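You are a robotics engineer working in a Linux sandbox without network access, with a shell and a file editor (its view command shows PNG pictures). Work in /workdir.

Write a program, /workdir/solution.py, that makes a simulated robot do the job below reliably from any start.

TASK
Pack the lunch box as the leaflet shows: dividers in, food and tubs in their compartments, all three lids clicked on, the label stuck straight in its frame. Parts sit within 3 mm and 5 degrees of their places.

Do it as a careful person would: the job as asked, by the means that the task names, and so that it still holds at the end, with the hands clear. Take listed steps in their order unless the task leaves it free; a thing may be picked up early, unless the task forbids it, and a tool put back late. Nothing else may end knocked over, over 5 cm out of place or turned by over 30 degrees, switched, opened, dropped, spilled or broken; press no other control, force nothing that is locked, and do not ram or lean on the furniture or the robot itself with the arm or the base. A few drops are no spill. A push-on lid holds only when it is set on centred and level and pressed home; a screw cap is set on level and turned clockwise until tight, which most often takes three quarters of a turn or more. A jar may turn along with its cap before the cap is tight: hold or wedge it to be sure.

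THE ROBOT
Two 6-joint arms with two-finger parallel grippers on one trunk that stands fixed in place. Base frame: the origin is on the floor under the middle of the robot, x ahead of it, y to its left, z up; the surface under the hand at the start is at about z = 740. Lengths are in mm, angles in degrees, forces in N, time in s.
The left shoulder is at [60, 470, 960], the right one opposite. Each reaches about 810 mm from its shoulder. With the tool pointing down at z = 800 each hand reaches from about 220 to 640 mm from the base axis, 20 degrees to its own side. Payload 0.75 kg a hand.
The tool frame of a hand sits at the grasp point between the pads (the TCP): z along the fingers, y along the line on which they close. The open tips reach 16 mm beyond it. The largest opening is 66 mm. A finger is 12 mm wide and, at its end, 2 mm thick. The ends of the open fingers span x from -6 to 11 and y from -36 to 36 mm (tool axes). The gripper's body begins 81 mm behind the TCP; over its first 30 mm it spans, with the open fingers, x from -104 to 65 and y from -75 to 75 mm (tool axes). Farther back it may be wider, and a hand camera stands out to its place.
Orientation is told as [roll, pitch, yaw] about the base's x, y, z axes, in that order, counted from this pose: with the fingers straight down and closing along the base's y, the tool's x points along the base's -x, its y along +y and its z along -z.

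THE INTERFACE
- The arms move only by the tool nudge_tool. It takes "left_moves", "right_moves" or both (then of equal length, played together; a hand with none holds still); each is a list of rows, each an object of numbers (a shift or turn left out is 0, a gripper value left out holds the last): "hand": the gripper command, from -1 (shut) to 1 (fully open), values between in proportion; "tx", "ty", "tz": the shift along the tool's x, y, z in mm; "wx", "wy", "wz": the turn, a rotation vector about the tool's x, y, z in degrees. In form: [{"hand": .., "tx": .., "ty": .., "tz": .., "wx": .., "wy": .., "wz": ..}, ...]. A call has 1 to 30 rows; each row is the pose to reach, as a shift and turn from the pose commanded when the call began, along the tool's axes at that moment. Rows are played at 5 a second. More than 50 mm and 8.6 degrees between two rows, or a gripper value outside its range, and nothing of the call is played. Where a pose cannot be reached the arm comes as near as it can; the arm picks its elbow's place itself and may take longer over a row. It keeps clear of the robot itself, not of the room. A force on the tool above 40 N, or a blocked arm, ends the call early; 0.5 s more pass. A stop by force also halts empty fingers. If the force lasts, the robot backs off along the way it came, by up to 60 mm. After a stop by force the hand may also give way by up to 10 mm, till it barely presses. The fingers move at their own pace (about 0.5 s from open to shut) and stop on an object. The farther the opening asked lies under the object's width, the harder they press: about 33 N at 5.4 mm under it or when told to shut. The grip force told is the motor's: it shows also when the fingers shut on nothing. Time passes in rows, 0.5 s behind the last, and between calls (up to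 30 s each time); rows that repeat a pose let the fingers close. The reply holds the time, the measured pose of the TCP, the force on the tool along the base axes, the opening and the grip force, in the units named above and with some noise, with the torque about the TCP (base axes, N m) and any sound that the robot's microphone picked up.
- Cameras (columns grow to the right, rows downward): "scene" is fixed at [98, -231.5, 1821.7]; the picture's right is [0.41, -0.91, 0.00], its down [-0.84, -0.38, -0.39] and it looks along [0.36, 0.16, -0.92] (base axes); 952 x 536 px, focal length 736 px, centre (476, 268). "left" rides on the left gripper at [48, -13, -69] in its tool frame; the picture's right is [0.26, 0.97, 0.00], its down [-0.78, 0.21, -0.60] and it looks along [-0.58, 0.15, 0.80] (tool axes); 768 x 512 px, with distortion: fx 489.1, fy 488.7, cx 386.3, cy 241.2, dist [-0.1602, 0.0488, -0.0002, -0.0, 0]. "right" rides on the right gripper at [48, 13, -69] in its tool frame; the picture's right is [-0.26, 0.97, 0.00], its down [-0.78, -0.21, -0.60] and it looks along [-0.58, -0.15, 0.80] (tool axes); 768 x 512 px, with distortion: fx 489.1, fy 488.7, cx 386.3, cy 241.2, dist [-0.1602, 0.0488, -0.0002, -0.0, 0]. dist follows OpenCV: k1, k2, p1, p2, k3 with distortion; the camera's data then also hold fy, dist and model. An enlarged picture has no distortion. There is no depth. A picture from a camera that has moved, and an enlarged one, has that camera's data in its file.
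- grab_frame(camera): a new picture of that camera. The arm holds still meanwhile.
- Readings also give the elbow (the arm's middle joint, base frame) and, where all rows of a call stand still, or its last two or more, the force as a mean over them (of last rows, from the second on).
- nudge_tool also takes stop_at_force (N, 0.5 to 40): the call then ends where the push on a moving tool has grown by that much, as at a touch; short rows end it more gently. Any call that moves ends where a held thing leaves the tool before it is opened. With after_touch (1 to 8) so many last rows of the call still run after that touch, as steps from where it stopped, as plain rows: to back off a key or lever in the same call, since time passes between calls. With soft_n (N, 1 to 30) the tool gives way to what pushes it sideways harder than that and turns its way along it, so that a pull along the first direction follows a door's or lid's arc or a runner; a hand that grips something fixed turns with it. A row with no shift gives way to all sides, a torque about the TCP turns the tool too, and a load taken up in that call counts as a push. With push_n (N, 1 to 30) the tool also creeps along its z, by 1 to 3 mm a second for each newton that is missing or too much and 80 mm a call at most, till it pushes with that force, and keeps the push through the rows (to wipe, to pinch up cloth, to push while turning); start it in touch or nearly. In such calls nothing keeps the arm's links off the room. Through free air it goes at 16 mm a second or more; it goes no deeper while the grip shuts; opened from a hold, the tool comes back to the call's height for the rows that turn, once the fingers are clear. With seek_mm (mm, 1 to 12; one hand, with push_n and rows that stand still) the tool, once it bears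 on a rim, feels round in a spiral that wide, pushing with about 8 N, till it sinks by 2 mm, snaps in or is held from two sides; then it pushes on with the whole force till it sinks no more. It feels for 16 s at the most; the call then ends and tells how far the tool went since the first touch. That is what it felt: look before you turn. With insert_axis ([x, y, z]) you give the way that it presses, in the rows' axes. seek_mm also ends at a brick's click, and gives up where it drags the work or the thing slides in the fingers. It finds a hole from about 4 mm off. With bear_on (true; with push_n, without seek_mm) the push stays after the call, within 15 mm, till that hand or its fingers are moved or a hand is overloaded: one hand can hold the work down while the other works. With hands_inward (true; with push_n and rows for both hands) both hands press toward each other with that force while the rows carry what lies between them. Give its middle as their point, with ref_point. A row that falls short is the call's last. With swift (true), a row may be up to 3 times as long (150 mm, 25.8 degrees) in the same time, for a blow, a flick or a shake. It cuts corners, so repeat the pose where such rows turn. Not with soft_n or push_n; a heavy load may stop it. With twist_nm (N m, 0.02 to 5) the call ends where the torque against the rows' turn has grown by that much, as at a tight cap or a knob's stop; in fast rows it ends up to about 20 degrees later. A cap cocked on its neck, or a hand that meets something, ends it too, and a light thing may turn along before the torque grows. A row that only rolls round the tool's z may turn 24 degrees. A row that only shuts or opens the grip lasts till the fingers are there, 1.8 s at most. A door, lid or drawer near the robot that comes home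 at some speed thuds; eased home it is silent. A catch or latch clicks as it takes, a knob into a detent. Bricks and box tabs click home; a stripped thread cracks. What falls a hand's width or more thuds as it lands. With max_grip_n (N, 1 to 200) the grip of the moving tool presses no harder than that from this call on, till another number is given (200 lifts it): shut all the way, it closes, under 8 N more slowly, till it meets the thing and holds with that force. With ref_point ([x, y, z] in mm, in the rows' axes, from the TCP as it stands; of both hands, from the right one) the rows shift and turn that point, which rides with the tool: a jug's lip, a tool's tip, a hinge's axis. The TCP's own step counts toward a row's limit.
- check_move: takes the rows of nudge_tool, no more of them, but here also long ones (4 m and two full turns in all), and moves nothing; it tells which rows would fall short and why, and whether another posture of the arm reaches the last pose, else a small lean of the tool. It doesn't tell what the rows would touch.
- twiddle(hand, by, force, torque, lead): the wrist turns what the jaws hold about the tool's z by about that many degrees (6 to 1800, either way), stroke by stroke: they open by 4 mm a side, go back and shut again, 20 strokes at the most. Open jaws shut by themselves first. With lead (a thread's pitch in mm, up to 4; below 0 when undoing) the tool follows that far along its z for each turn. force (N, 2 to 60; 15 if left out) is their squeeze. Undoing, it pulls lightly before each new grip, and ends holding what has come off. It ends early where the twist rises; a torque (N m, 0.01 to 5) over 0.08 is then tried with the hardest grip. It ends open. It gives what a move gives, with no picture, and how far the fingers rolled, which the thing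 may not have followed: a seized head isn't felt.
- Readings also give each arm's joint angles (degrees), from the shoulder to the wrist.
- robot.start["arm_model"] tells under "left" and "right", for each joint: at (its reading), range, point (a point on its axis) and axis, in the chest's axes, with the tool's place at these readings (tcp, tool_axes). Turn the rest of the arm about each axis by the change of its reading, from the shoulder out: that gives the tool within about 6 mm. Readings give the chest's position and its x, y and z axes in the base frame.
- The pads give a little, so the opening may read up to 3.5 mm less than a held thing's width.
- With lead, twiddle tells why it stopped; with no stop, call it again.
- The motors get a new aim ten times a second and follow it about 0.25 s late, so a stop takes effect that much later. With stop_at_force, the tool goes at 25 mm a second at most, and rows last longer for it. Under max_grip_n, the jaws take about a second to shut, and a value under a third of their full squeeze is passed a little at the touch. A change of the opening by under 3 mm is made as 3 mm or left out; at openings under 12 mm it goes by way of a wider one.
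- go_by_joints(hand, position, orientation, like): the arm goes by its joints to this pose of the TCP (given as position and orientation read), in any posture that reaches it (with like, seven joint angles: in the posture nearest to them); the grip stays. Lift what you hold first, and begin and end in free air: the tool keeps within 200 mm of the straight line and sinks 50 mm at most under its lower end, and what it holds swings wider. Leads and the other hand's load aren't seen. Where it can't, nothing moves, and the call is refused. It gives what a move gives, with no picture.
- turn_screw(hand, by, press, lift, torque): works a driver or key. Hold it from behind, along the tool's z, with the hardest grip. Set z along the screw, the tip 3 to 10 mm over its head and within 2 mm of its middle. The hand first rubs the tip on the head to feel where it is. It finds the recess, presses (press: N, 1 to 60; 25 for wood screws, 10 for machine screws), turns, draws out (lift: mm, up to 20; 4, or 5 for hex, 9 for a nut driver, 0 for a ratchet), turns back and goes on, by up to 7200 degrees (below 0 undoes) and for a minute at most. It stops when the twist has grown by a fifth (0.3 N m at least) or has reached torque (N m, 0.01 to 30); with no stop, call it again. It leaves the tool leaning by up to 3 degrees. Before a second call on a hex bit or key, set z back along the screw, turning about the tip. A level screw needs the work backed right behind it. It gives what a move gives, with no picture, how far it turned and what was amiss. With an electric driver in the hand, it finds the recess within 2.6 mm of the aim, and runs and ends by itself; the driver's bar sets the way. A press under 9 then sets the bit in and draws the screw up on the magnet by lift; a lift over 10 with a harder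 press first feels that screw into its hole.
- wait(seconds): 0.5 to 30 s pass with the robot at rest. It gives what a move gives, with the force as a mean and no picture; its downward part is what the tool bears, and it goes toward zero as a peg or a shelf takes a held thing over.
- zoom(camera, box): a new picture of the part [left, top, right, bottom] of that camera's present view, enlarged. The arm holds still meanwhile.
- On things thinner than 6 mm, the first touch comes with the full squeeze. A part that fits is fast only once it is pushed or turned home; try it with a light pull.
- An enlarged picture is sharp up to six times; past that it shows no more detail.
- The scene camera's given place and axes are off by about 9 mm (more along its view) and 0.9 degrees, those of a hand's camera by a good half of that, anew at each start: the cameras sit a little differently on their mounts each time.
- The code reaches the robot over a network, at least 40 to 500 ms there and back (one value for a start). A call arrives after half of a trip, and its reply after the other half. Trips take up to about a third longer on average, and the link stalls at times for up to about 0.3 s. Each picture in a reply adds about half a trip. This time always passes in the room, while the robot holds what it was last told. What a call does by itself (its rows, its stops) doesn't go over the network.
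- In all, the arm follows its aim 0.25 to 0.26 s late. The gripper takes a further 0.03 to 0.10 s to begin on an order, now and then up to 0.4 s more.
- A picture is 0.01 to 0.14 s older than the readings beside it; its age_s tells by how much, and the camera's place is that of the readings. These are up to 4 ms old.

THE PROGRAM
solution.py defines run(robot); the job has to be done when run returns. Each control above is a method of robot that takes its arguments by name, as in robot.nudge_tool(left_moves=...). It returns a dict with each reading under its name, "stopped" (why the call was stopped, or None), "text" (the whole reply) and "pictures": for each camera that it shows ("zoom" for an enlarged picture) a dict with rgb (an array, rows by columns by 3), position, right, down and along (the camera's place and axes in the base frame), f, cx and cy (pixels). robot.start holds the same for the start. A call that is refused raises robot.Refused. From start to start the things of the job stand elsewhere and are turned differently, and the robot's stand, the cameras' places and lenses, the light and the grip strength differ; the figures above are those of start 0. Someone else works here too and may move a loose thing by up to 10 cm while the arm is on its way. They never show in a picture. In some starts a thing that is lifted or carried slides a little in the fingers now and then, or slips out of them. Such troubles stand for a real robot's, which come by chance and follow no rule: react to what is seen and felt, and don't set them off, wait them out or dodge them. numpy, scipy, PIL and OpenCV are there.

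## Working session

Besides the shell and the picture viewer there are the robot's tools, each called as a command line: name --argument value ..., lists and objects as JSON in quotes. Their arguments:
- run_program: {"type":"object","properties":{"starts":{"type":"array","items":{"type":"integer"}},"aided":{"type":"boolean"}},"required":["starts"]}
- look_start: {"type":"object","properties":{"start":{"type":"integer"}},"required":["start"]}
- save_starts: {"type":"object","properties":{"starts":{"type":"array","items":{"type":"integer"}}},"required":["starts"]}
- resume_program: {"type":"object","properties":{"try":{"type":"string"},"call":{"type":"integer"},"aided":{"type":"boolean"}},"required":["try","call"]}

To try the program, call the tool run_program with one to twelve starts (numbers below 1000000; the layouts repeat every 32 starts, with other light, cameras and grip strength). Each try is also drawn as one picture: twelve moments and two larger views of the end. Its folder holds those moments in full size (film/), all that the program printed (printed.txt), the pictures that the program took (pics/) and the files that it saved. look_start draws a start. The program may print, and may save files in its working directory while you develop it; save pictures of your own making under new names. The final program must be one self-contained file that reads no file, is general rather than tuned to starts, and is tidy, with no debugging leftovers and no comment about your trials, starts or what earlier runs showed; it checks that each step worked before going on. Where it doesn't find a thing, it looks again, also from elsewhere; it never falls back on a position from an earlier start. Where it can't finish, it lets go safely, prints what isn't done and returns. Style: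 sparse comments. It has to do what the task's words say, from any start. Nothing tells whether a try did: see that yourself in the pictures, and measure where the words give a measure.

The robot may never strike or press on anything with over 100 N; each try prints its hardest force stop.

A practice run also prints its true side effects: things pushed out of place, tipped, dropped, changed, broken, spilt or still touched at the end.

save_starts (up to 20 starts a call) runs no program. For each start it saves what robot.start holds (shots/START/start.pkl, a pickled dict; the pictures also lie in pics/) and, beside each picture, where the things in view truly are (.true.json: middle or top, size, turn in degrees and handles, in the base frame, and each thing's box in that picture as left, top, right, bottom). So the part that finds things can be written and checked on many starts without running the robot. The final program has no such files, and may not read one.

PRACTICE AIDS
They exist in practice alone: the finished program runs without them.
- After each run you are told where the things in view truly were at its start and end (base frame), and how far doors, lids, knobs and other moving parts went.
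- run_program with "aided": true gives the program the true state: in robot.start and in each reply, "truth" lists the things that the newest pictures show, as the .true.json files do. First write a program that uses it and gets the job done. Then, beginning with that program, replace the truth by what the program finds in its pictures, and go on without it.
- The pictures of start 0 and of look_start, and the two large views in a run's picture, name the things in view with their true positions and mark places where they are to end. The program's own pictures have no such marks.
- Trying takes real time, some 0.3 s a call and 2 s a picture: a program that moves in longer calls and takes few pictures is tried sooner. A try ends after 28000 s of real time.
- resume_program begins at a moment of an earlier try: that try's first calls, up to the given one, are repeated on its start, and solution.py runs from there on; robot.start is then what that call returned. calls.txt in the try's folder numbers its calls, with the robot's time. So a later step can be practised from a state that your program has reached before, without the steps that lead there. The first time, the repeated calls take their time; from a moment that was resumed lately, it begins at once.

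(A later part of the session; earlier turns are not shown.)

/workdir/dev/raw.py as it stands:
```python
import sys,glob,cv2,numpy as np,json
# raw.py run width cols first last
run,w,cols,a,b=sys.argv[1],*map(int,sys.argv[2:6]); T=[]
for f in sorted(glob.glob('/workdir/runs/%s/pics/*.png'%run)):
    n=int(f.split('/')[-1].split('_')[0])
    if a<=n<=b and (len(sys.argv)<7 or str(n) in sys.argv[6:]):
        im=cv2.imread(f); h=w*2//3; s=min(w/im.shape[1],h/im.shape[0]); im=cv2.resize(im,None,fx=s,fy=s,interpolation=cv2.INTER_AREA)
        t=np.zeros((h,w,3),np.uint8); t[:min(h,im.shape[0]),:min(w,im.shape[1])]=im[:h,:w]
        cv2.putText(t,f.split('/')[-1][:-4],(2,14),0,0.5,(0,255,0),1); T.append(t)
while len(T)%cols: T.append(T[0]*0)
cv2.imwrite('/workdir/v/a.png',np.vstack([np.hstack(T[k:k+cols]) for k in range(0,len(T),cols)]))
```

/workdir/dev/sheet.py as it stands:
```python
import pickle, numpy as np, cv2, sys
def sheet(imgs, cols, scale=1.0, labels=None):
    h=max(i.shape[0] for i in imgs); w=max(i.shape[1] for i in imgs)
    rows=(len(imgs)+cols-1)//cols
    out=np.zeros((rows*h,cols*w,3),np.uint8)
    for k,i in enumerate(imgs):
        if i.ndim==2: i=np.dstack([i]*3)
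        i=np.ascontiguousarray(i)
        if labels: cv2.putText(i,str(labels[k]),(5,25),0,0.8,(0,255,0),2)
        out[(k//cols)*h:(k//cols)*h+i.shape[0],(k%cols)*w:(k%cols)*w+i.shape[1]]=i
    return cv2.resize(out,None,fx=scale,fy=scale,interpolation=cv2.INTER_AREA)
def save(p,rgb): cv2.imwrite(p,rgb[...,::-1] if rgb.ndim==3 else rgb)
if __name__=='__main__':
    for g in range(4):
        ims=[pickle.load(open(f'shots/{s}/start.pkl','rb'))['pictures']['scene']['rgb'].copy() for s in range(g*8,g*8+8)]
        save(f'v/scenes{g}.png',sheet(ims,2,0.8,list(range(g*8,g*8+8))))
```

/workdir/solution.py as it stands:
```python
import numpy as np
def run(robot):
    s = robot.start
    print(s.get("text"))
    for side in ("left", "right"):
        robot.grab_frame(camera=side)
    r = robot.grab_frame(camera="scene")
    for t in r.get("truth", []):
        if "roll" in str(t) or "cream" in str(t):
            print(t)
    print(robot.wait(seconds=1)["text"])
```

```bash
cd /workdir; cat src/50_plan.py; ls runs/096_start439/pics
```

```text
# ---------------------------------------------------------------- room and grasps

PAD = np.array([3.0, 0.0, 11.0])
HAND_BODY = [((-32, 28), (-75, 75), (-105, -81)), ((-45, 40), (-45, 45), (-215, -105)),
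             ((38, 62), (-25, 25), (-84, -60)), ((-104, -45), (-24, 24), (-135, -97))]


def finger(gap, side, depths):
    return np.vstack([block(np.linspace(-1.45 - 0.35 * t, 8.47 + 0.2 * t, 4),
                            side * (gap / 2 + np.array([0.094 * t, 1.5 + 0.44 * min(t, 58)])), [16 - t])
                      for t in depths])


@functools.lru_cache(64)
def hand_points(gap):
    """Points on the hand's surface, in tool axes."""
    depths = np.r_[0:48:1.5, 48:98:7]
    body = [block(*(np.linspace(a, b, int((b - a) / 25) + 2) for a, b in part)) for part in HAND_BODY]
    return np.vstack([finger(gap, 1, depths), finger(gap, -1, depths)] + body)


def arm_parts(arm, q):
    """The arm as convex bodies."""
    tool, q = arm.forward(q), q + arm.offset
    elbow = arm.shoulder + arm.upper * (rz(arm.sense * q[0]) @ ry(q[1] + arm.crook))[:, 2]
    cube = block(*[(-38, 38)] * 3)
    return ([tool(finger(arm.width, side, np.arange(0, 98, 4))) for side in (1, -1)]
            + [tool(np.vstack([block((-15, 0, 21), side * (arm.width / 2 + np.array([0.08 * (16 - z), 16, 31])), [z])
                               for z in (-30, -55, -81)])) for side in (1, -1)]
            + [tool(block(*part)) for part in HAND_BODY]
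            + [np.vstack([elbow + cube, end + cube]) for end in (arm.shoulder, tool([0, 0, -arm.hand]))])


class Solid:
    """A block that stands on the origin of its pose; corner rounds its upright edges and bevel its level ones."""

    def __init__(self, pose, a, b, height, corner=0.0, bevel=0.0):
        self.pose, self.half = pose * Pose([0, 0, height / 2]), np.array([a, b, height / 2])
        self.corner, self.bevel = corner, bevel

    def distance(self, points):
        d = np.abs((points - self.pose.p) @ self.pose.R) - self.half + [self.corner, self.corner, self.bevel]
        out = np.maximum(d, 0)
        flat = np.hypot(out[..., 0], out[..., 1]) + np.minimum(d[..., :2].max(-1), 0) - self.corner + self.bevel
        return np.hypot(np.maximum(flat, 0), out[..., 2]) + np.minimum(np.maximum(flat, d[..., 2]), 0) - self.bevel

    def corners(self):
        return self.pose(block(*[(-h, h) for h in self.half]))


PLATFORM = Solid(standing(-124, 0, 0), 300, 650, 862)


def solid_of(kind, pose):
    return Solid(pose, *kind.half, kind.height, kind.corner, 11.0 * (kind.rough > 1.5))


def walls(pose, a, b, height, thickness):
    return ([Solid(pose * Pose([s * (a - thickness / 2), 0, 0]), thickness / 2, b, height) for s in (1, -1)]
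            + [Solid(pose * Pose([0, s * (b - thickness / 2), 0]), a, thickness / 2, height) for s in (1, -1)])


def clearance(poses, points, solids, most=30.0):
    """For each pose, how near its points come to any of the solids."""
    cloud = np.array([pose(points) for pose in poses])
    least = np.full(len(poses), most)
    for solid in solids:
        extent = np.abs(solid.pose.R) @ solid.half + most
        low = cloud[..., 2].min(0) < solid.pose.p[2] + extent[2]
        if low.any():
            near = (np.abs(cloud[:, low, :2] - solid.pose.p[:2]) < extent[:2]).all(-1).any(1)
            least[near] = np.minimum(least[near], solid.distance(cloud[near][:, low]).min(1))
    return least


def elbow_room(kind, poses, solids):
    """The same for a rounded thing, and below zero by how deep it would be inside them."""
    radius = (kind.half[1] + kind.height / 2) / 2
    core = kind.hull[::4] * [*(1 - radius / kind.half), 0] + UP * kind.height / 2
    return clearance(poses, core, solids) - radius


@functools.lru_cache(None)
def grasps(kind):
    """Tool poses in the thing's axes, each as (cost, on taking it, once it hangs in the fingers)."""
    spots, rolls, pitches = [(0, 0, 0, 0), (1.5, 0, 3, 0), (4, 0, 5.5, 0)], [0], range(-40, 41, 10)
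    upright = kind in (LONG, SHORT)
    if kind in (TUB_LID, CAPPED_TUB, RADISH, SAUCE):
        spots, pitches = spots[:1 if kind.rough > 1 else 3], [*pitches, -35, 35, -45, 45]
    elif upright:
        spots = [(abs(x) / 25, x, 0, 0) for x in ((0, -40, 40) if kind is LONG else (-24, 24))]
        rolls, pitches = [0, -4, 4, -8, 8, -13, 13, -18, 18, -24, 24, -30, 30], range(-30, 31, 10)
    elif kind is BIG_LID:
        spots, pitches = [(0, x, 0, 90) for x in HANDLES], range(-30, 31, 10)
    elif kind.rough > 1.5:
        rolls, pitches = [0, -12, 12, -20, 20, -23, 23] if kind.round else [0, -6, 6], [*pitches, -5, 5]
    options = []
    for (cost, x, z, yaw), pitch, roll in itertools.product(spots, pitches, rolls):
        if abs(roll) * z > 100:
            continue
        if upright:
            rise = abs(roll) / 5 + min(5, abs(roll) / 2.6)
        else:
            rise = abs(roll) / 9 + min(abs(pitch) / 14, 2.1) * (kind is TUB_LID)
        taking = standing(x, 0, kind.hold + z + rise, yaw) * Pose(R=rx(roll) @ ry(pitch) @ DOWNWARD) * Pose(-PAD)
        hanging = standing(x, 0, kind.hold) * Pose(R=ry(pitch) @ DOWNWARD) * Pose(-PAD) if upright else taking
        cost += (pitch / 15) ** 2 + abs(pitch) / 20 + abs(roll) * (1 if upright else (1 + z) / 8)
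        options.append((cost, taking, hanging))
    return sorted(options, key=lambda entry: entry[0])


def turns(kind, pose):
    return [pose * Pose(R=rz(angle)) for angle in range(0, 360, 15 if kind.round else 180)]


def reach_cost(arm, tool, rise):
    """What speaks against a posture, and its joint angles; None where the tool can't be there and rise from it."""
    span = max(norm(tool.up(z)([0, 0, -arm.hand]) - arm.shoulder) for z in (0, rise))
    spare = arm.upper + arm.fore - span
    q = arm.joints(tool, None, 4, np.array([8, 1, 8, 8, 8, 8])) if 4 < spare < 385 else None
    if q is None or q[4] < 10:
        return None
    stretch = max(0, 14 - spare) ** 2 / 8 + max(0, 30 - spare) ** 2 / 120 + max(0, 70 - spare) / 25
    return stretch + max(0, 16 - q[4]) / 4 + (q[5] / 140) ** 4 + (q[3] / 60) ** 2, q


def stances(arm, poses, grasp, points, solids, soft):
    """The poses of a thing at which this grasp is possible, as (cost, pose, joint angles)."""
    options = [(pose, reach_cost(arm, pose * grasp, TABLE + 65 - pose.p[2])) for pose in poses]
    options = [(pose, *found) for pose, found in options if found]
    if not options:
        return []
    tools = [pose * grasp for pose, _, _ in options]
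    room, far = clearance(tools, points, solids, 8.0), clearance(tools, points, soft, 15.0)
    return [(cost + 0.5 * max(0, 5 - r) ** 2 + (15 - f) / 10, pose, q)
            for (pose, cost, q), r, f in zip(options, room, far) if r > -0.7]


class Plan:
    """One arm takes a thing and sets it down at the pose end. The tool's poses are in the thing's axes."""

    def __init__(self, cost, arm, taking, hanging, end, gap):
        self.cost, self.arm, self.taking, self.hanging, self.end, self.gap = cost, arm, taking, hanging, end, gap


def grip_width(kind):
    """The opening at which the fingers touch a thing."""
    return 14.0 if kind is BIG_LID else min(2 * kind.half[1], kind.width + 3.5 - (kind.rough > 1.5))


def best_plan(arms, kind, start, end, solids, soft, margins=(7, 4.5), dislike=None):
    """The cheapest way to bring a thing from start to end; margins are each finger's play as it is taken."""
    best, narrow = None, hand_points(min(OPENING, grip_width(kind) + 2))
    near = norm(start.p - end.p) < 15
    for (cost, taking, hanging), arm in itertools.product(grasps(kind), arms):
        if best and cost > best.cost:
            break
        ends = [entry for entry in stances(arm, turns(kind, end), hanging, narrow, solids, soft)
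                if not best or cost + entry[0] < best.cost]
        lean = 180 - hanging.tilt
        for extra, margin in enumerate(margins if ends else ()):
            gap = min(OPENING, grip_width(kind) + 2 * margin)
            low = max(0, 3.2 - taking(hand_points(gap))[:, 2].min())
            starts = stances(arm, turns(kind, start), taking, np.vstack([hand_points(gap), narrow]), solids, soft)
            for (a, first, p), (b, last, q) in itertools.product(starts, ends):
                total = cost + 1.5 * extra + 2 * low ** 2 + a + b + abs(p[5] - q[5]) / 120 * (1 + lean / 8)
                total += (dislike(arm, q) if dislike else 0) + 4 * (near and abs(p[5] - q[5]) > 12)
                if not best or total < best.cost:
                    turn = start.inv() * first
                    total += 3 * (kind in (CROQUETTE, RIB) and abs(wrap(last.yaw - turn.yaw - end.yaw)) > 90)
                    if not best or total < best.cost:
                        best = Plan(total, arm, turn * taking, turn * hanging, last * turn.inv(), gap)
            if starts and not low and min(entry[0] for entry in starts) < 1.5:
                break
    return best


def rolling_plan(arms, kind, start, foot, solids, soft):
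    """Rolls a round thing on its spot until its foot points down, or as far that way as a hand can."""
    best, gap = None, grip_width(kind) + 16
    points = np.vstack([hand_points(gap), hand_points(grip_width(kind))])
    starts = [standing(*start.p, bearing(foot) + turn) for turn in (0, -15, 15)]

    def options(arm, flip, poses, sense, height):
        for pitch in (0, 15, 25, 33, 40, 46, 52):
            grasp = Pose(UP * height, ry(sense * pitch) @ rz(flip) @ DOWNWARD) * Pose(-PAD)
            if grasp(points[points[:, 2] < -30])[:, 2].min() > 16:
                yield from ((*entry, grasp) for entry in stances(arm, poses, grasp, points, solids, soft))

    def lean(way):
        return np.degrees(np.arccos(np.clip(-way[2], -1, 1)))

    for arm, flip in itertools.product(arms, (0, 180)):
        for (a, first, p, taking), (b, last, q, hanging) in itertools.product(
                options(arm, flip, starts, -1, kind.hold), options(arm, flip, turns(kind, start), 1, kind.half[0])):
            rest = lean((last * hanging).R @ (first * taking).R.T @ foot)
            cost = a + b + np.abs(p - q).max() / 60 + rest / 2
            if rest < max(28, lean(foot) - 60) and (not best or cost < best.cost):
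                turn = start.inv() * first
                best = Plan(cost, arm, turn * taking, turn * hanging, last * turn.inv(), gap)
    return best
459_left.json
459_left.png
460_right.json
460_right.png
461_scene.json
461_scene.png
```

```bash
cd /workdir && python3 dev/raw.py 096_start439 768 2 0 2000
```

```text
(no output)
```

View /workdir/v/a.png

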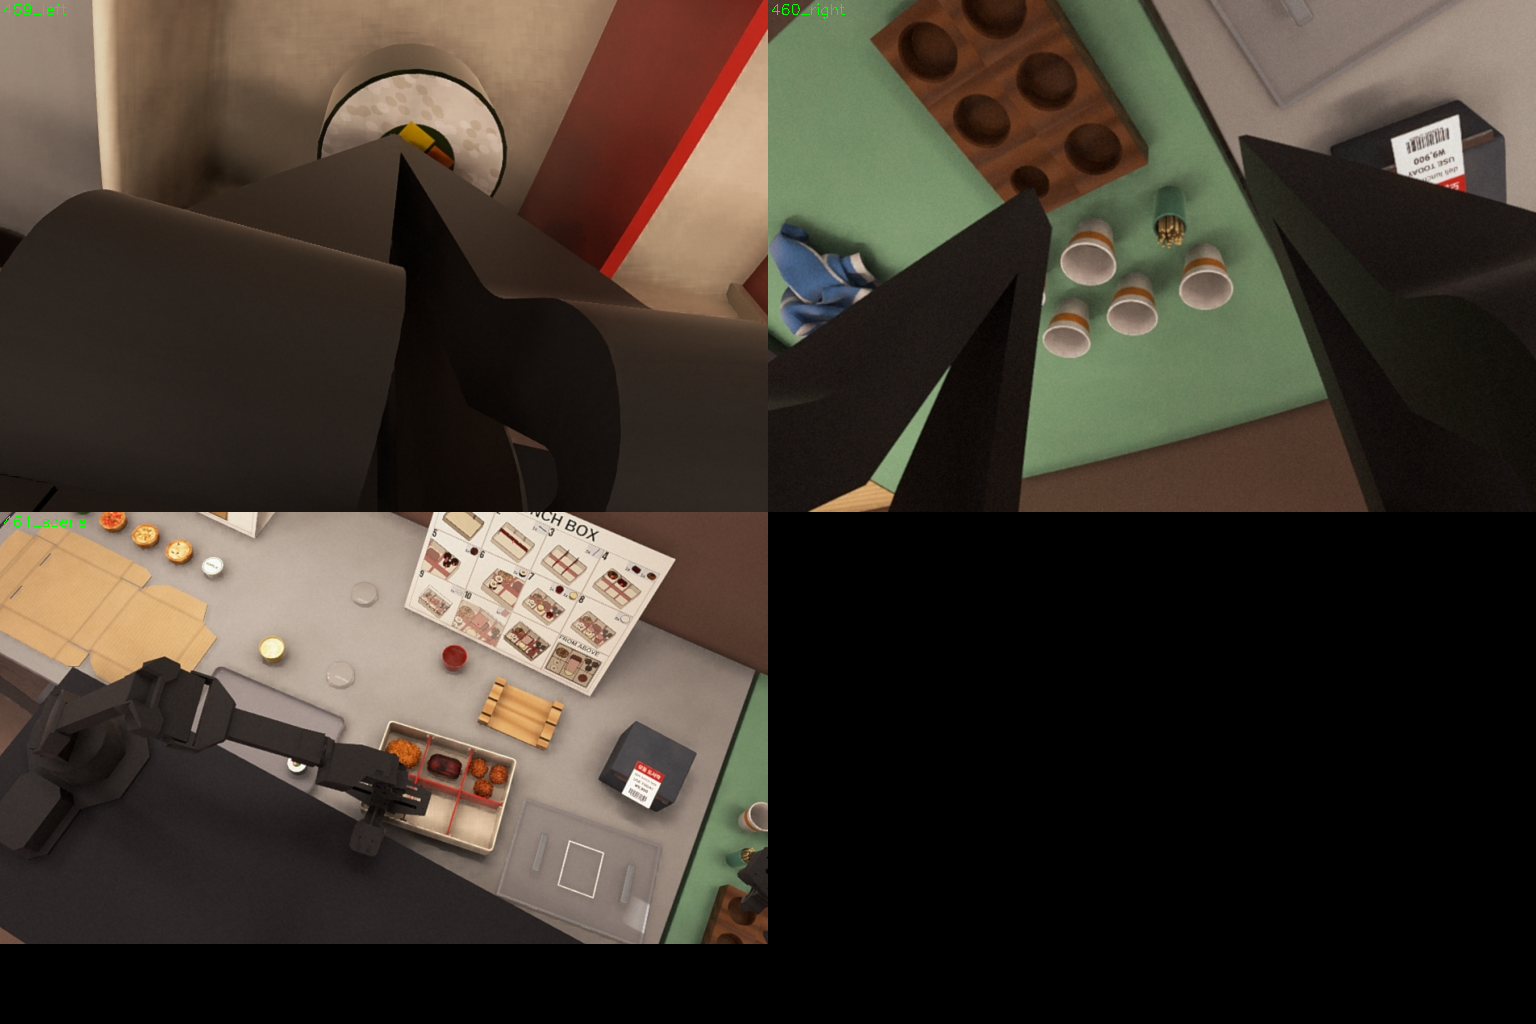

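```bash
cd /workdir && cp final_092.py solution.py && grep -n "rice roll" runs/093_start356/dev.txt | head -40; echo; awk '/^ *[0-9.]+ .*rice roll (left|right)/{c++} c>=1' runs/093_start356/dev.txt | head -5 | cut -c1-200; cat dev/ev.sh; cat dev/lib.py
```

```text
17:[58]       traced rice roll [310.45  71.5  744.  ] 0.0 fit 1.00 vis 1.00 like 0.97 [([311.0, 69.0, 755.0], -92.0, 0)]
18:[58]       traced rice roll [234.4   74.03 744.  ] 0.0 fit 1.00 vis 1.00 like 0.99 [([235.0, 71.0, 755.0], -92.0, 0)]
33:[62] SURVEY rice roll [310.45  71.5  744.  ] 0 [('rice roll slice', array([-0.55,  2.5 ]))]
34:[62] SURVEY rice roll [234.4   74.03 744.  ] 0 [('rice roll slice', array([-0.6 ,  3.03]))]
185:[210]       traced rice roll [310.46  71.2  744.  ] 0.0 fit 1.00 vis 1.00 like 0.86 [([311.0, 69.0, 755.0], -92.0, 0)]
242:[271]       traced rice roll [310.44  71.18 744.  ] 0.0 fit 1.00 vis 1.00 like 0.85 [([311.0, 69.0, 755.0], -92.0, 0)]
243:[271]       traced rice roll [234.39  73.75 744.  ] 0.0 fit 1.00 vis 1.00 like 0.96 [([235.0, 71.0, 755.0], -92.0, 0)]
286:[318]       traced rice roll [310.44  71.19 744.  ] 0.0 fit 1.00 vis 1.00 like 0.85 [([311.0, 69.0, 755.0], -92.0, 0)]
287:[318]       traced rice roll [234.39  73.75 744.  ] 0.0 fit 1.00 vis 1.00 like 0.96 [([235.0, 71.0, 755.0], -92.0, 0)]
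318:[342]       traced rice roll [310.5   71.21 744.  ] 0.0 fit 1.00 vis 1.00 like 0.81 [([311.0, 69.0, 755.0], -92.0, 0)]
319:[342]       traced rice roll [234.41  73.8  744.  ] 0.0 fit 1.00 vis 1.00 like 0.94 [([235.0, 71.0, 755.0], -92.0, 0)]
391:[403]       traced rice roll [310.46  71.26 744.  ] 0.0 fit 1.00 vis 1.00 like 0.83 [([311.0, 69.0, 755.0], -92.0, 0)]
392:[403]       traced rice roll [234.4   73.82 744.  ] 0.0 fit 1.00 vis 1.00 like 0.95 [([235.0, 71.0, 755.0], -92.0, 0)]
394:[403] rice roll left boxed cost 4.2 lean 0 [235.9  -64.25 744.  ] [ 56.84  38.51  89.13   4.23  51.84 -92.05] [ 70.7   55.51  54.98   4.09  68.89 -98.99]
397:[406]       traced rice roll [309.74  71.48 744.  ] -0.0 fit 1.00 vis 1.00 like 0.68 [([311.0, 69.0, 755.0], -92.0, 0)]
423:[427]       traced rice roll [237.83 -64.81 744.  ] 0.0 fit 0.95 vis 0.99 like 0.94 [([239.0, -67.0, 755.0], -109.0, 0)]
424:[427]    lies rice roll True [0.89 1.9 ] 60.0 ('true', array([0.3, 1.4, 0. ]), -28, 0)
426:[427] rice roll right boxed cost 6.7 lean 0 [235.82 -64.22 744.  ] [  67.8    34.37   97.86   -2.79   46.82 -121.82] [  68.07   34.33   97.93   -2.78   46.78 -121.55]
449:[458]       traced rice roll [236.71 -64.38 744.  ] 0.0 fit 0.99 vis 0.90 like 0.93 [([238.0, -67.0, 755.0], -108.0, 0)]
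450:[458]    lies rice roll True [0.26 0.79] 60.0 ('true', array([0.1, 0.4, 0. ]), -27, 0)
452:[459]       traced rice roll [234.41  73.76 744.  ] 0.0 fit 1.00 vis 1.00 like 0.93 [([235.0, 71.0, 755.0], -92.0, 0)]
453:[459] rice roll left boxed cost 4.5 lean 0 [275.4  -57.97 744.  ] [ 65.24  32.97 100.02   4.22  46.43 -98.68] [  66.72   57.53   50.97    4.1    70.9  -102.96]
456:[462]       traced rice roll [233.65  74.16 744.  ] -0.0 fit 1.00 vis 1.00 like 0.64 [([235.0, 71.0, 755.0], -92.0, 0)]
482:[485]       traced rice roll [236.72 -64.33 744.  ] 0.0 fit 1.00 vis 0.76 like 0.90 [([238.0, -67.0, 755.0], -108.0, 0)]
483:[485]    lies rice roll True [0.25 0.87] 60.0 ('true', array([0.1, 0.4, 0. ]), -27, 0)
484:[485]       traced rice roll [276.99 -59.19 744.  ] 0.0 fit 0.97 vis 0.81 like 0.89 [([278.0, -62.0, 755.0], -93.0, 0)]
485:[485]    lies rice roll True [1.5  1.46] 75.0 ('true', array([1.4, 0.7, 0. ]), -12, 0)
487:[485] rice roll right boxed cost 5.6 lean 0 [275.32 -57.94 744.  ] [63.03 38.07 90.58 -2.85 50.43 53.48] [63.29 38.11 90.48 -2.85 50.48 53.73]
508:[495]       traced rice roll [236.79 -64.32 744.  ] 0.0 fit 0.95 vis 0.81 like 0.93 [([238.0, -67.0, 755.0], -108.0, 0)]
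509:[495]    lies rice roll True [0.25 0.85] 60.0 ('true', array([0.1, 0.4, 0. ]), -27, 0)
510:[495]       traced rice roll [276.89 -60.19 744.  ] 0.0 fit 0.97 vis 0.81 like 0.90 [([278.0, -63.0, 755.0], -94.0, 0)]
511:[495]    lies rice roll True [2.47 1.11] 75.0 ('true', array([2.4, 0.5, 0. ]), -13, 0)
513:[495] rice roll right boxed cost 6.5 lean 0 [275.41 -57.93 744.  ] [62.98 37.93 90.86 -2.85 50.3  53.44] [63.28 38.12 90.47 -2.85 50.49 53.73]
534:[504]       traced rice roll [236.78 -64.29 744.  ] 0.0 fit 0.95 vis 0.81 like 0.94 [([238.0, -67.0, 755.0], -108.0, 0)]
535:[504]    lies rice roll True [0.26 0.84] 60.0 ('true', array([0.1, 0.4, 0. ]), -27, 0)
536:[504]       traced rice roll [276.74 -59.92 744.  ] 0.0 fit 0.98 vis 0.81 like 0.89 [([278.0, -62.0, 755.0], -94.0, 0)]
537:[504]    lies rice roll True [2.21 1.  ] 75.0 ('true', array([1.4, 0.7, 0. ]), -13, 0)
539:[504] rice roll right boxed cost 6.2 lean 0 [275.41 -57.89 744.  ] [63.02 37.95 90.81 -2.85 50.32 53.47] [63.28 38.12 90.46 -2.85 50.49 53.74]
560:[514]       traced rice roll [236.81 -64.26 744.  ] 0.0 fit 0.97 vis 0.81 like 0.95 [([238.0, -67.0, 755.0], -108.0, 0)]
561:[514]    lies rice roll True [0.27 0.84] 60.0 ('true', array([0.1, 0.4, 0. ]), -27, 0)

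#!/bin/bash
# ev.sh run first last [drop] : the log between two calls without routine lines
awk -v a=$2 -v b=$3 '{ if (match($0,/^\[[0-9]+\]/)) n=substr($0,2,RLENGTH-2)+0; if (n>=a && n<=b) print }' /workdir/runs/$1/dev.txt | grep -v -E "${4:-sight|traced|lies| way | came }" | cut -c1-${5:-190}
import sys, glob, pickle, os, json
sys.path.insert(0,'/workdir/dev')
exec(''.join(open(f).read() for f in sorted(glob.glob('/workdir/src/*.py'))), globals())
from sheet import sheet, save
np.set_printoptions(precision=2, suppress=True, linewidth=200)
def start(s): return pickle.load(open(f'/workdir/shots/{s}/start.pkl','rb'))
def truth(s):
    seen={}
    for c in ('scene','left','right'):
        for t in json.load(open(f'/workdir/shots/{s}/pics/000_{c}.true.json'))['things']: seen[(t['name'],tuple(t['centre']))]=t
    return list(seen.values())
def rundir(n):
    return sorted(glob.glob(f'/workdir/runs/{int(n):03d}_*'))[0] if str(n).isdigit() else sorted(glob.glob(f'/workdir/runs/{n}*'))[0]
def load(n):
    d=rundir(n); f=open(d+'/log.pkl','rb'); L=[]
    while True:
        try: L.append(pickle.load(f))
        except EOFError: break
    files=sorted(glob.glob(d+'/pics/*.png'),key=lambda s:int(os.path.basename(s).split('_')[0])); by={}
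    for x in files: by.setdefault(x.split('_')[-1][:-4],[]).append(x)
    for name,kw,r in L:
        for c,p in r['pictures'].items(): p['file']=by[c].pop(0)
    return L
def rgb(p):
    p=dict(p); p['rgb']=cv2.imread(p['file'])[...,::-1].copy(); return p
class Done(BaseException): pass
class Replay:
    class Refused(Exception): pass
    def __init__(s,n):
        s.L=load(n); s.n=0; s.start=s.get(0)
    def get(s,i):
        r=dict(s.L[i][2]); r['pictures']={c:rgb(p) for c,p in r['pictures'].items()}; return r
    def __getattr__(s,name):
        def call(**kw):
            s.n+=1
            if s.n>=len(s.L) or s.L[s.n][0]!=name: raise Done(f'diverged at {s.n} {name}')
            return s.get(s.n)
        return call
class Still:
    def __init__(s,st): s.start=st
def draw(view,P,col=(0,255,0),im=None,r=1):
    im=np.clip(view.rgb,0,255).astype(np.uint8) if im is None else im
    for u in view.project(np.reshape(P,(-1,3))):
        if np.abs(u).max()<5000: cv2.circle(im,tuple(np.round(u*16).astype(int).tolist()),int(16*r),col,-1,cv2.LINE_AA,4)
    return im

def true_scene(s):
    st=start(s); p=st['pictures']['scene']; v=View(p,told_pose(p))
    ts=[t for t in json.load(open(f'/workdir/shots/{s}/pics/000_scene.true.json'))['things'] if 'box' in t and max(t['size'])<75]
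    X=np.array([t['centre'] for t in ts]); uv=np.array([[(t['box'][0]+t['box'][2])/2,(t['box'][1]+t['box'][3])/2] for t in ts])
    x=solve(lambda y:(v.project(X,v.pose.nudged(y))-uv).ravel()/0.6,np.zeros(6),[9,9,12,1,1,1],scale=2.0,rounds=8)[0]
    return v.pose.nudged(x)

def dbg(*a): print(*a)
def checkpoint(s): pass
def truth_of(*a): return ''
def pic(n,call):
    f=glob.glob(rundir(n)+'/pics/%03d_*.png'%call)[0]; p=json.load(open(f[:-3]+'json')) if os.path.exists(f[:-3]+'json') else {}
    return f
def views(n):
    L=load(n); f=open(rundir(n)+'/views.pkl','rb'); out={}; src=open(rundir(n)+'/solution.py').read()
    first=int(src.split('\n_CALL=')[1].split()[0]) if '\n_CALL=' in src else 0
    class Lazy(dict):
        def __getitem__(s,k):
            c,p,R,h,w=dict.__getitem__(s,k); r=L[c-first][2]; v=View(rgb(list(r['pictures'].values())[0]),Pose(p,R),w)
            v.hidden=np.unpackbits(h)[:v.hidden.size].reshape(v.hidden.shape).astype(bool); v.truth=r.get('truth'); v.name=list(r['pictures'])[0]+str(L[c-first][1].get('camera')); return v
    out=Lazy()
    while True:
        try: e=pickle.load(f); out[e[0]]=e
        except EOFError: return out
def state(n,call,robot=None):
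    class U(pickle.Unpickler):
        def persistent_load(s,i): return robot if i in('robot','reply') else globals()[i[2:]] if i[0]=='g' else np.zeros(eval(i[2:]),np.uint8)
    return U(open(rundir(n)+'/cp_%d.pkl'%call,'rb')).load()
def overlay(v,items=(),dim=True):
    im=np.clip(v.rgb,0,255).astype(np.uint8)
    if dim: im[cv2.morphologyEx(v.hidden.view(np.uint8),cv2.MORPH_GRADIENT,np.ones((2,2)))>0]=(0,120,255)
    for k,P in items: draw(v,P(k.outline(P,v.pose.p)[0]),im=im,r=0.8)
    return im
def edgeview(v,k,P,mm=3,crop=None,scale=1):
    """outline (green) and found edges (red)"""
    sc=v.pixels_per_mm(P.p); img=cv2.GaussianBlur(k.image(v.rgb,v.brightness),(0,0),max(0.5,0.2*k.rough*sc))
    o=placed(P,k.outline(P,v.pose.p)); ok,uv,nrm,vis=v.edges(img,o,max(2,round(mm*sc)),0.3/max(1,0.25*k.rough*sc))
    pu=v.project(o[0]); lo=np.maximum(pu.min(0)-20,0).astype(int); hi=np.minimum(pu.max(0)+20,v.size).astype(int)
    im=overlay(v)[lo[1]:hi[1],lo[0]:hi[0]]; scale=crop/max(im.shape[:2]) if crop else scale
    im=cv2.resize(im,None,fx=scale,fy=scale,interpolation=cv2.INTER_CUBIC)
    for pts,col in ((pu,(0,255,0)),(uv[ok],(0,0,255))):
        for u in pts: cv2.circle(im,tuple(np.round(((u-lo+0.5)*scale-0.5)*16).astype(int).tolist()),20,col,-1,cv2.LINE_AA,4)
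    return im
def before(n,call):
    cps=sorted(int(f.split('_')[-1][:-4]) for f in glob.glob(rundir(n)+'/cp_*.pkl')); return max(c for c in cps if c<=call)
```

```bash
cd /workdir && python3 - <<'E'
import cv2,glob,numpy as np
R=[]
for s in (441,440,444):
    fs=[f for f in sorted(glob.glob('runs/095_start%d/pics/*.png'%s)) if 'zoom' not in f][-3:]
    T=[]
    for f in fs:
        im=cv2.imread(f)[:300,180:620]; im=cv2.resize(im,None,fx=1.4,fy=1.4,interpolation=cv2.INTER_CUBIC); cv2.putText(im,'%d %s'%(s,f.split('/')[-1]),(2,14),0,0.5,(0,255,0),1); T.append(im)
    R.append(np.hstack(T))
cv2.imwrite('v/a.png',np.vstack(R))
E
```

```text
(no output)
```

View /workdir/v/a.png

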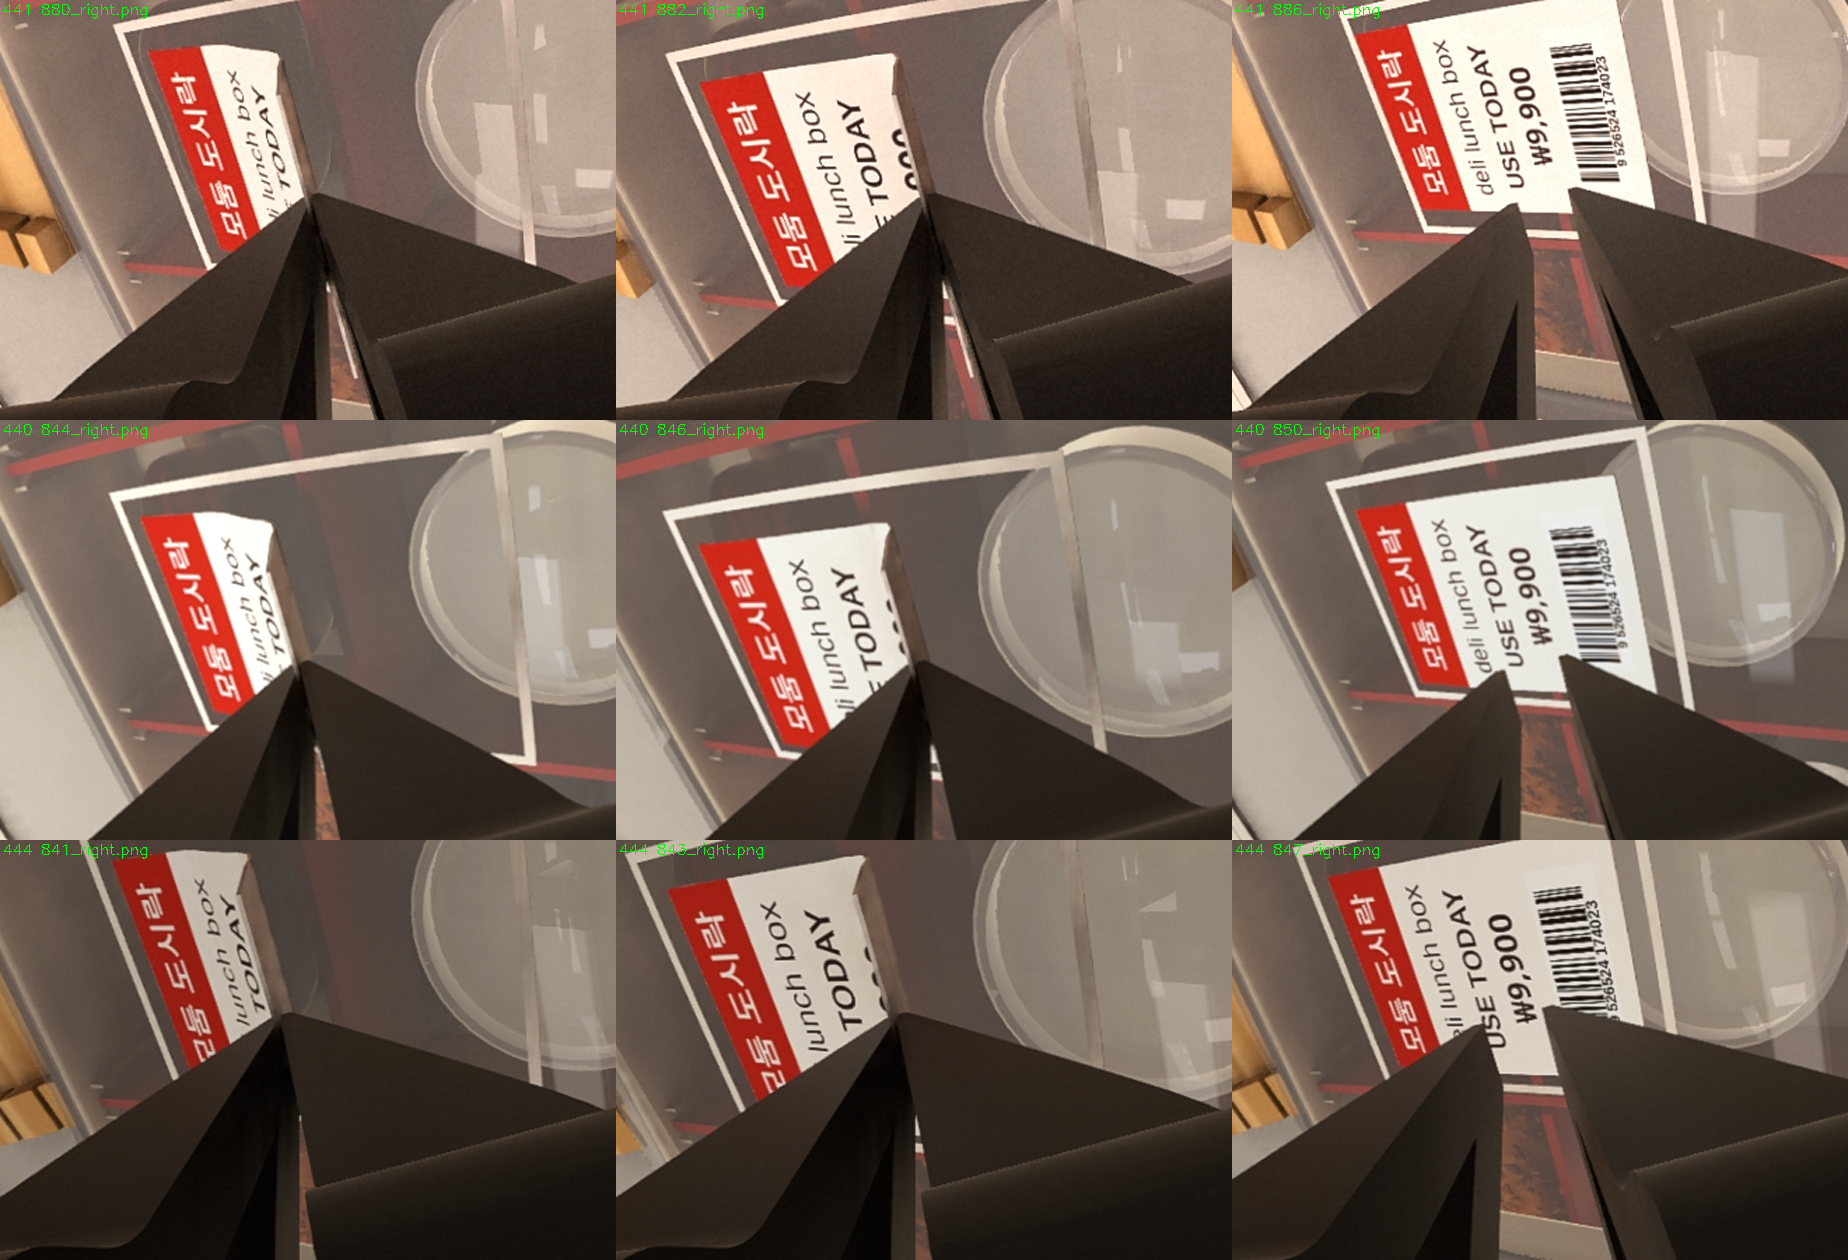

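```bash
cd /workdir && tail -32 runs/093_start356/dev.txt | cut -c1-230; sed -n 426,448p runs/093_start356/dev.txt | cut -c1-200;  sed -n 487,507p runs/093_start356/dev.txt | cut -c1-200; ls runs | awk -F_ '{print $1}' | uniq -c | tail -25 | tr '\n' ' '
```

```text
[742]       press 15 [-0.69  1.09  1.07  0.3  -0.17  0.11] [-1.1  0.4 20.3]
[743]       press 20 [-0.79  1.09  0.97  0.3  -0.17  0.11] [ 1.8  2.2 24.7]
   <call 744 t=1714.0> None ['heard: snap']
[744]       press 25 [-0.88  0.88  0.57  0.3  -0.18  0.1 ] [ 1.8  3.6 23.8]
== checkpoint 747 t 1721.8
[748]       sight box [ 312.23 -135.24  740.  ] -80.9 score 1 fit 1.00 vis 1.00 [([314.0, -137.0, 765.0], -81.0, 0)]
[749]       traced label [ 452.87 -416.8   815.5 ] -96.9 fit 1.00 vis 1.00 like 0.76 [([455.0, -418.0, 815.0], -97.0, 0)]
[749] label plan (np.float64(3.658183748381986), 2) (40, 75)
[750]       way [-0.42 -0.28 -0.54  0.55  0.15  0.28]
[753]       came [-3.35 -1.64 -5.01 -0.41  0.95 -0.14]
[754]    label [-1.72  1.22  1.38  0.12 -0.36 -0.06] fit 1.00 vis 0.78 [([455.0, -418.0, 815.0], -97.0, 0)]
[759]    pinch [-1.45 -0.33 -2.48  0.09  0.62  0.1 ] 21.1 [([455.0, -418.0, 816.0], -97.0, 0)]
[761]    pinched [-0.01 -0.15  1.74 -0.13 -0.13  0.41] 0.0 [([459.0, -418.0, 823.0], -97.0, 0)]
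[763]       way [-3.42 -1.38 -6.5  -0.57  0.48  0.16]
[765]       came [-1.03 -2.64 -9.08 -0.97  0.64  0.05]
[766]       frame [-0.36 -0.32  0.43] 0.1 fit 0.79 vis 0.57
[771]       frame [-0.13  0.18  0.04] -0.1 fit 1.00 vis 0.56
[771]       band [0.39 1.13 0.  ] -0.3 tilt 30 fit 1.00 vis 0.65 [([329.0, -136.0, 819.0], -81.0, 47)] [([314.0, -137.0, 765.0], -81.0, 0)]
[777]       frame [ 0.08 -0.24 -0.13] 0.0 fit 0.98 vis 0.59
[777]       band [-0.31 -1.17  0.  ] -0.0 tilt 16 fit 1.00 vis 0.68 [([324.0, -136.0, 815.0], -81.0, 38)] [([314.0, -137.0, 765.0], -81.0, 0)]
[779]       frame [-0.03  0.01 -0.11] 0.0 fit 0.98 vis 0.60
[779]       band [ 0.61 -0.31  0.  ] -0.3 tilt 10 fit 1.00 vis 0.68 [([324.0, -137.0, 814.0], -81.0, 36)] [([314.0, -137.0, 765.0], -81.0, 0)]
[781]       frame [ 0.17 -0.04 -0.11] -0.0 fit 0.87 vis 0.60
[781]       band [-0.15  0.36  0.  ] 0.2 tilt 2 fit 1.00 vis 0.71 [([322.0, -136.0, 805.0], -80.0, 3)] [([314.0, -137.0, 765.0], -81.0, 0)]
[785]       frame [ 0.14  0.13 -0.07] 0.0 fit 0.98 vis 0.67
[785]       band [-0.31  0.03  0.  ] 0.2 tilt 0 fit 1.00 vis 0.82 [([314.0, -137.0, 793.0], -80.0, 0)] [([314.0, -138.0, 765.0], -81.0, 0)]
[786]       came [-1.77 -1.07 -2.26 -0.25  0.13 -0.29]
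[792]       sight box [ 311.99 -135.6   740.  ] -80.8 score 1 fit 1.00 vis 1.00 [([314.0, -138.0, 765.0], -81.0, 0)]
[792]       frame [-0.01  0.05 -0.29] 0.0 fit 1.00 vis 1.00
[792]       band [-0.36 -0.25  0.  ] 0.3 tilt 0 fit 1.00 vis 1.00 [([314.0, -138.0, 793.0], -80.0, 0)] [([314.0, -138.0, 765.0], -81.0, 0)]
DONE
real 2333 s, cpu 268 s, sim 1816.7
[427] rice roll right boxed cost 6.7 lean 0 [235.82 -64.22 744.  ] [  67.8    34.37   97.86   -2.79   46.82 -121.82] [  68.07   34.33   97.93   -2.78   46.78 -121.55]
[428]       way [ 0.51 -3.47 -3.44 -0.55  0.06 -0.22]
[429]       came [ 3.59 -1.39 -1.94 -0.35 -0.48 -0.02]
[430]    trim [-0.08 -0.24 -0.28 -0.03  0.08 -0.14] 45 50
[435]       lower [-1.03  0.6  -0.69 -0.22  0.16 -0.37] [-0.8  2.1  0.6]
[436]       lower [-0.56 -0.52 -0.69  0.06  0.22  0.14] [-0.5  2.2  2.4]
[443]    grip [ 0.73 -1.04 -0.5   0.07  0.12 -0.06] width 30.4 force 0.6
[445]       lower [-1.1   0.11 -0.51 -0.05  0.22  0.05] [-1.6 -3.5 -1.6]
[454]    release [-0.   -0.24  0.66 -0.13  0.   -0.06] [-0.1 -0.2 -1. ]
[458]       sight box [ 311.31 -134.28  740.  ] -81.0 score 1 fit 1.00 vis 1.00 [([313.0, -137.0, 765.0], -81.0, 0)]
[458]    lies long divider 0.95 0 0 [0.34 0.05] ('true', array([0., 0., 0.]), 0, 0)
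[458]    lies short divider 0.96 0 0 [-0.04  0.27] ('true', array([-0.9,  0.5,  0. ]), 0, 0)
[458]    lies short divider 0.99 0 0 [-0.01  0.05] ('true', array([-0.9,  0.8,  0. ]), 0, 0)
[458]       traced croquette [340.52 -46.17 744.  ] -80.1 fit 1.00 vis 1.00 like 0.95 [([342.0, -48.0, 759.0], -80.0, 0)]
[458]    lies croquette True [-1.44 -0.83] 0.9 ('true', array([-2.4, -0.9,  0.8]), 1, 0)
[458]       traced rib [ 352.95 -127.68  744.  ] -80.8 fit 0.99 vis 1.00 like 0.90 [([355.0, -130.0, 758.0], -81.0, 0)]
[458]    lies rib True [ 0.01 -1.34] 0.2 ('true', array([-0.3, -0.9, -0.4]), 0, 0)
[458]       traced chicken bite [ 381.61 -185.17  744.  ] 0.0 fit 0.91 vis 0.76 like 0.95 [([383.0, -187.0, 758.0], -143.0, 0)]
[458]    lies chicken bite True [-0.21  0.14] 30.0 ('true', array([-1.2,  0. ,  0.5]), -62, 0)
[458]       traced chicken bite [ 387.54 -223.2   744.  ] -0.0 fit 1.01 vis 0.89 like 0.93 [([390.0, -225.0, 758.0], -169.0, 0)]
[458]    lies chicken bite True [-0.72  0.03] 0.0 ('true', array([-1.5,  1. ,  0.5]), -88, 0)
[458]       traced chicken bite [ 349.85 -209.73  744.  ] 0.0 fit 0.81 vis 0.85 like 0.93 [([352.0, -212.0, 758.0], -67.0, 0)]
[458]    lies chicken bite True [-0.44  0.92] -75.0 ('true', array([-0.8,  1.5,  0.5]), 14, 0)
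[485] rice roll right boxed cost 5.6 lean 0 [275.32 -57.94 744.  ] [63.03 38.07 90.58 -2.85 50.43 53.48] [63.29 38.11 90.48 -2.85 50.48 53.73]
[486]       way [ 0.42 -1.29 -2.55 -0.3   0.1   0.08]
[487]       came [ 1.27 -1.25 -1.42 -0.18 -0.23 -0.26]
[488]    trim [-0.01 -0.28 -0.56 -0.04  0.06  0.04] 66 72
[492]       lower [ 0.59  1.13 -0.23 -0.06 -0.17  0.06] [1.2 0.6 2.4]
[493]       lower [ 0.6   1.43  4.98  0.23 -0.26  0.1 ] [-0.6 -0.8  9.6]
[493]    mishap the right hand met something on its way down
[495]       sight box [ 311.32 -134.24  740.  ] -81.0 score 1 fit 1.00 vis 1.00 [([313.0, -137.0, 765.0], -81.0, 0)]
[495]    lies long divider 0.95 0 0 [0.34 0.05] ('true', array([0., 0., 0.]), 0, 0)
[495]    lies short divider 0.96 0 0 [-0.04  0.27] ('true', array([-0.9,  0.5,  0. ]), 0, 0)
[495]    lies short divider 0.99 0 0 [-0.01  0.05] ('true', array([-0.9,  0.8,  0. ]), 0, 0)
[495]       traced croquette [340.57 -46.15 744.  ] -80.1 fit 1.00 vis 1.00 like 0.95 [([342.0, -48.0, 759.0], -80.0, 0)]
[495]    lies croquette True [-1.41 -0.8 ] 0.9 ('true', array([-2.4, -0.9,  0.8]), 1, 0)
[495]       traced rib [ 352.95 -127.65  744.  ] -80.8 fit 0.99 vis 1.00 like 0.90 [([355.0, -130.0, 758.0], -81.0, 0)]
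[495]    lies rib True [ 0.02 -1.35] 0.2 ('true', array([-0.3, -0.9, -0.4]), 0, 0)
[495]       traced chicken bite [ 381.51 -185.16  744.  ] -0.0 fit 0.91 vis 0.76 like 0.95 [([383.0, -187.0, 758.0], -143.0, 0)]
[495]    lies chicken bite True [-0.2   0.03] 30.0 ('true', array([-1.2,  0. ,  0.5]), -62, 0)
[495]       traced chicken bite [ 387.54 -223.15  744.  ] -0.0 fit 1.01 vis 0.89 like 0.93 [([390.0, -225.0, 758.0], -169.0, 0)]
[495]    lies chicken bite True [-0.74  0.02] 0.0 ('true', array([-1.5,  1. ,  0.5]), -88, 0)
[495]       traced chicken bite [ 349.91 -209.69  744.  ] 0.0 fit 0.86 vis 0.85 like 0.92 [([352.0, -212.0, 758.0], -67.0, 0)]
[495]    lies chicken bite True [-0.43  0.97] -75.0 ('true', array([-0.8,  1.5,  0.5]), 14, 0)
     12 072      12 073       1 074      12 075      12 076      12 077       1 078      12 079       5 080       1 081       1 082       1 083       1 084       1 085       1 086       1 087       1 088       1 089      12 090       8 091       1 092      12 093      12 094      12 095       1 096 
```

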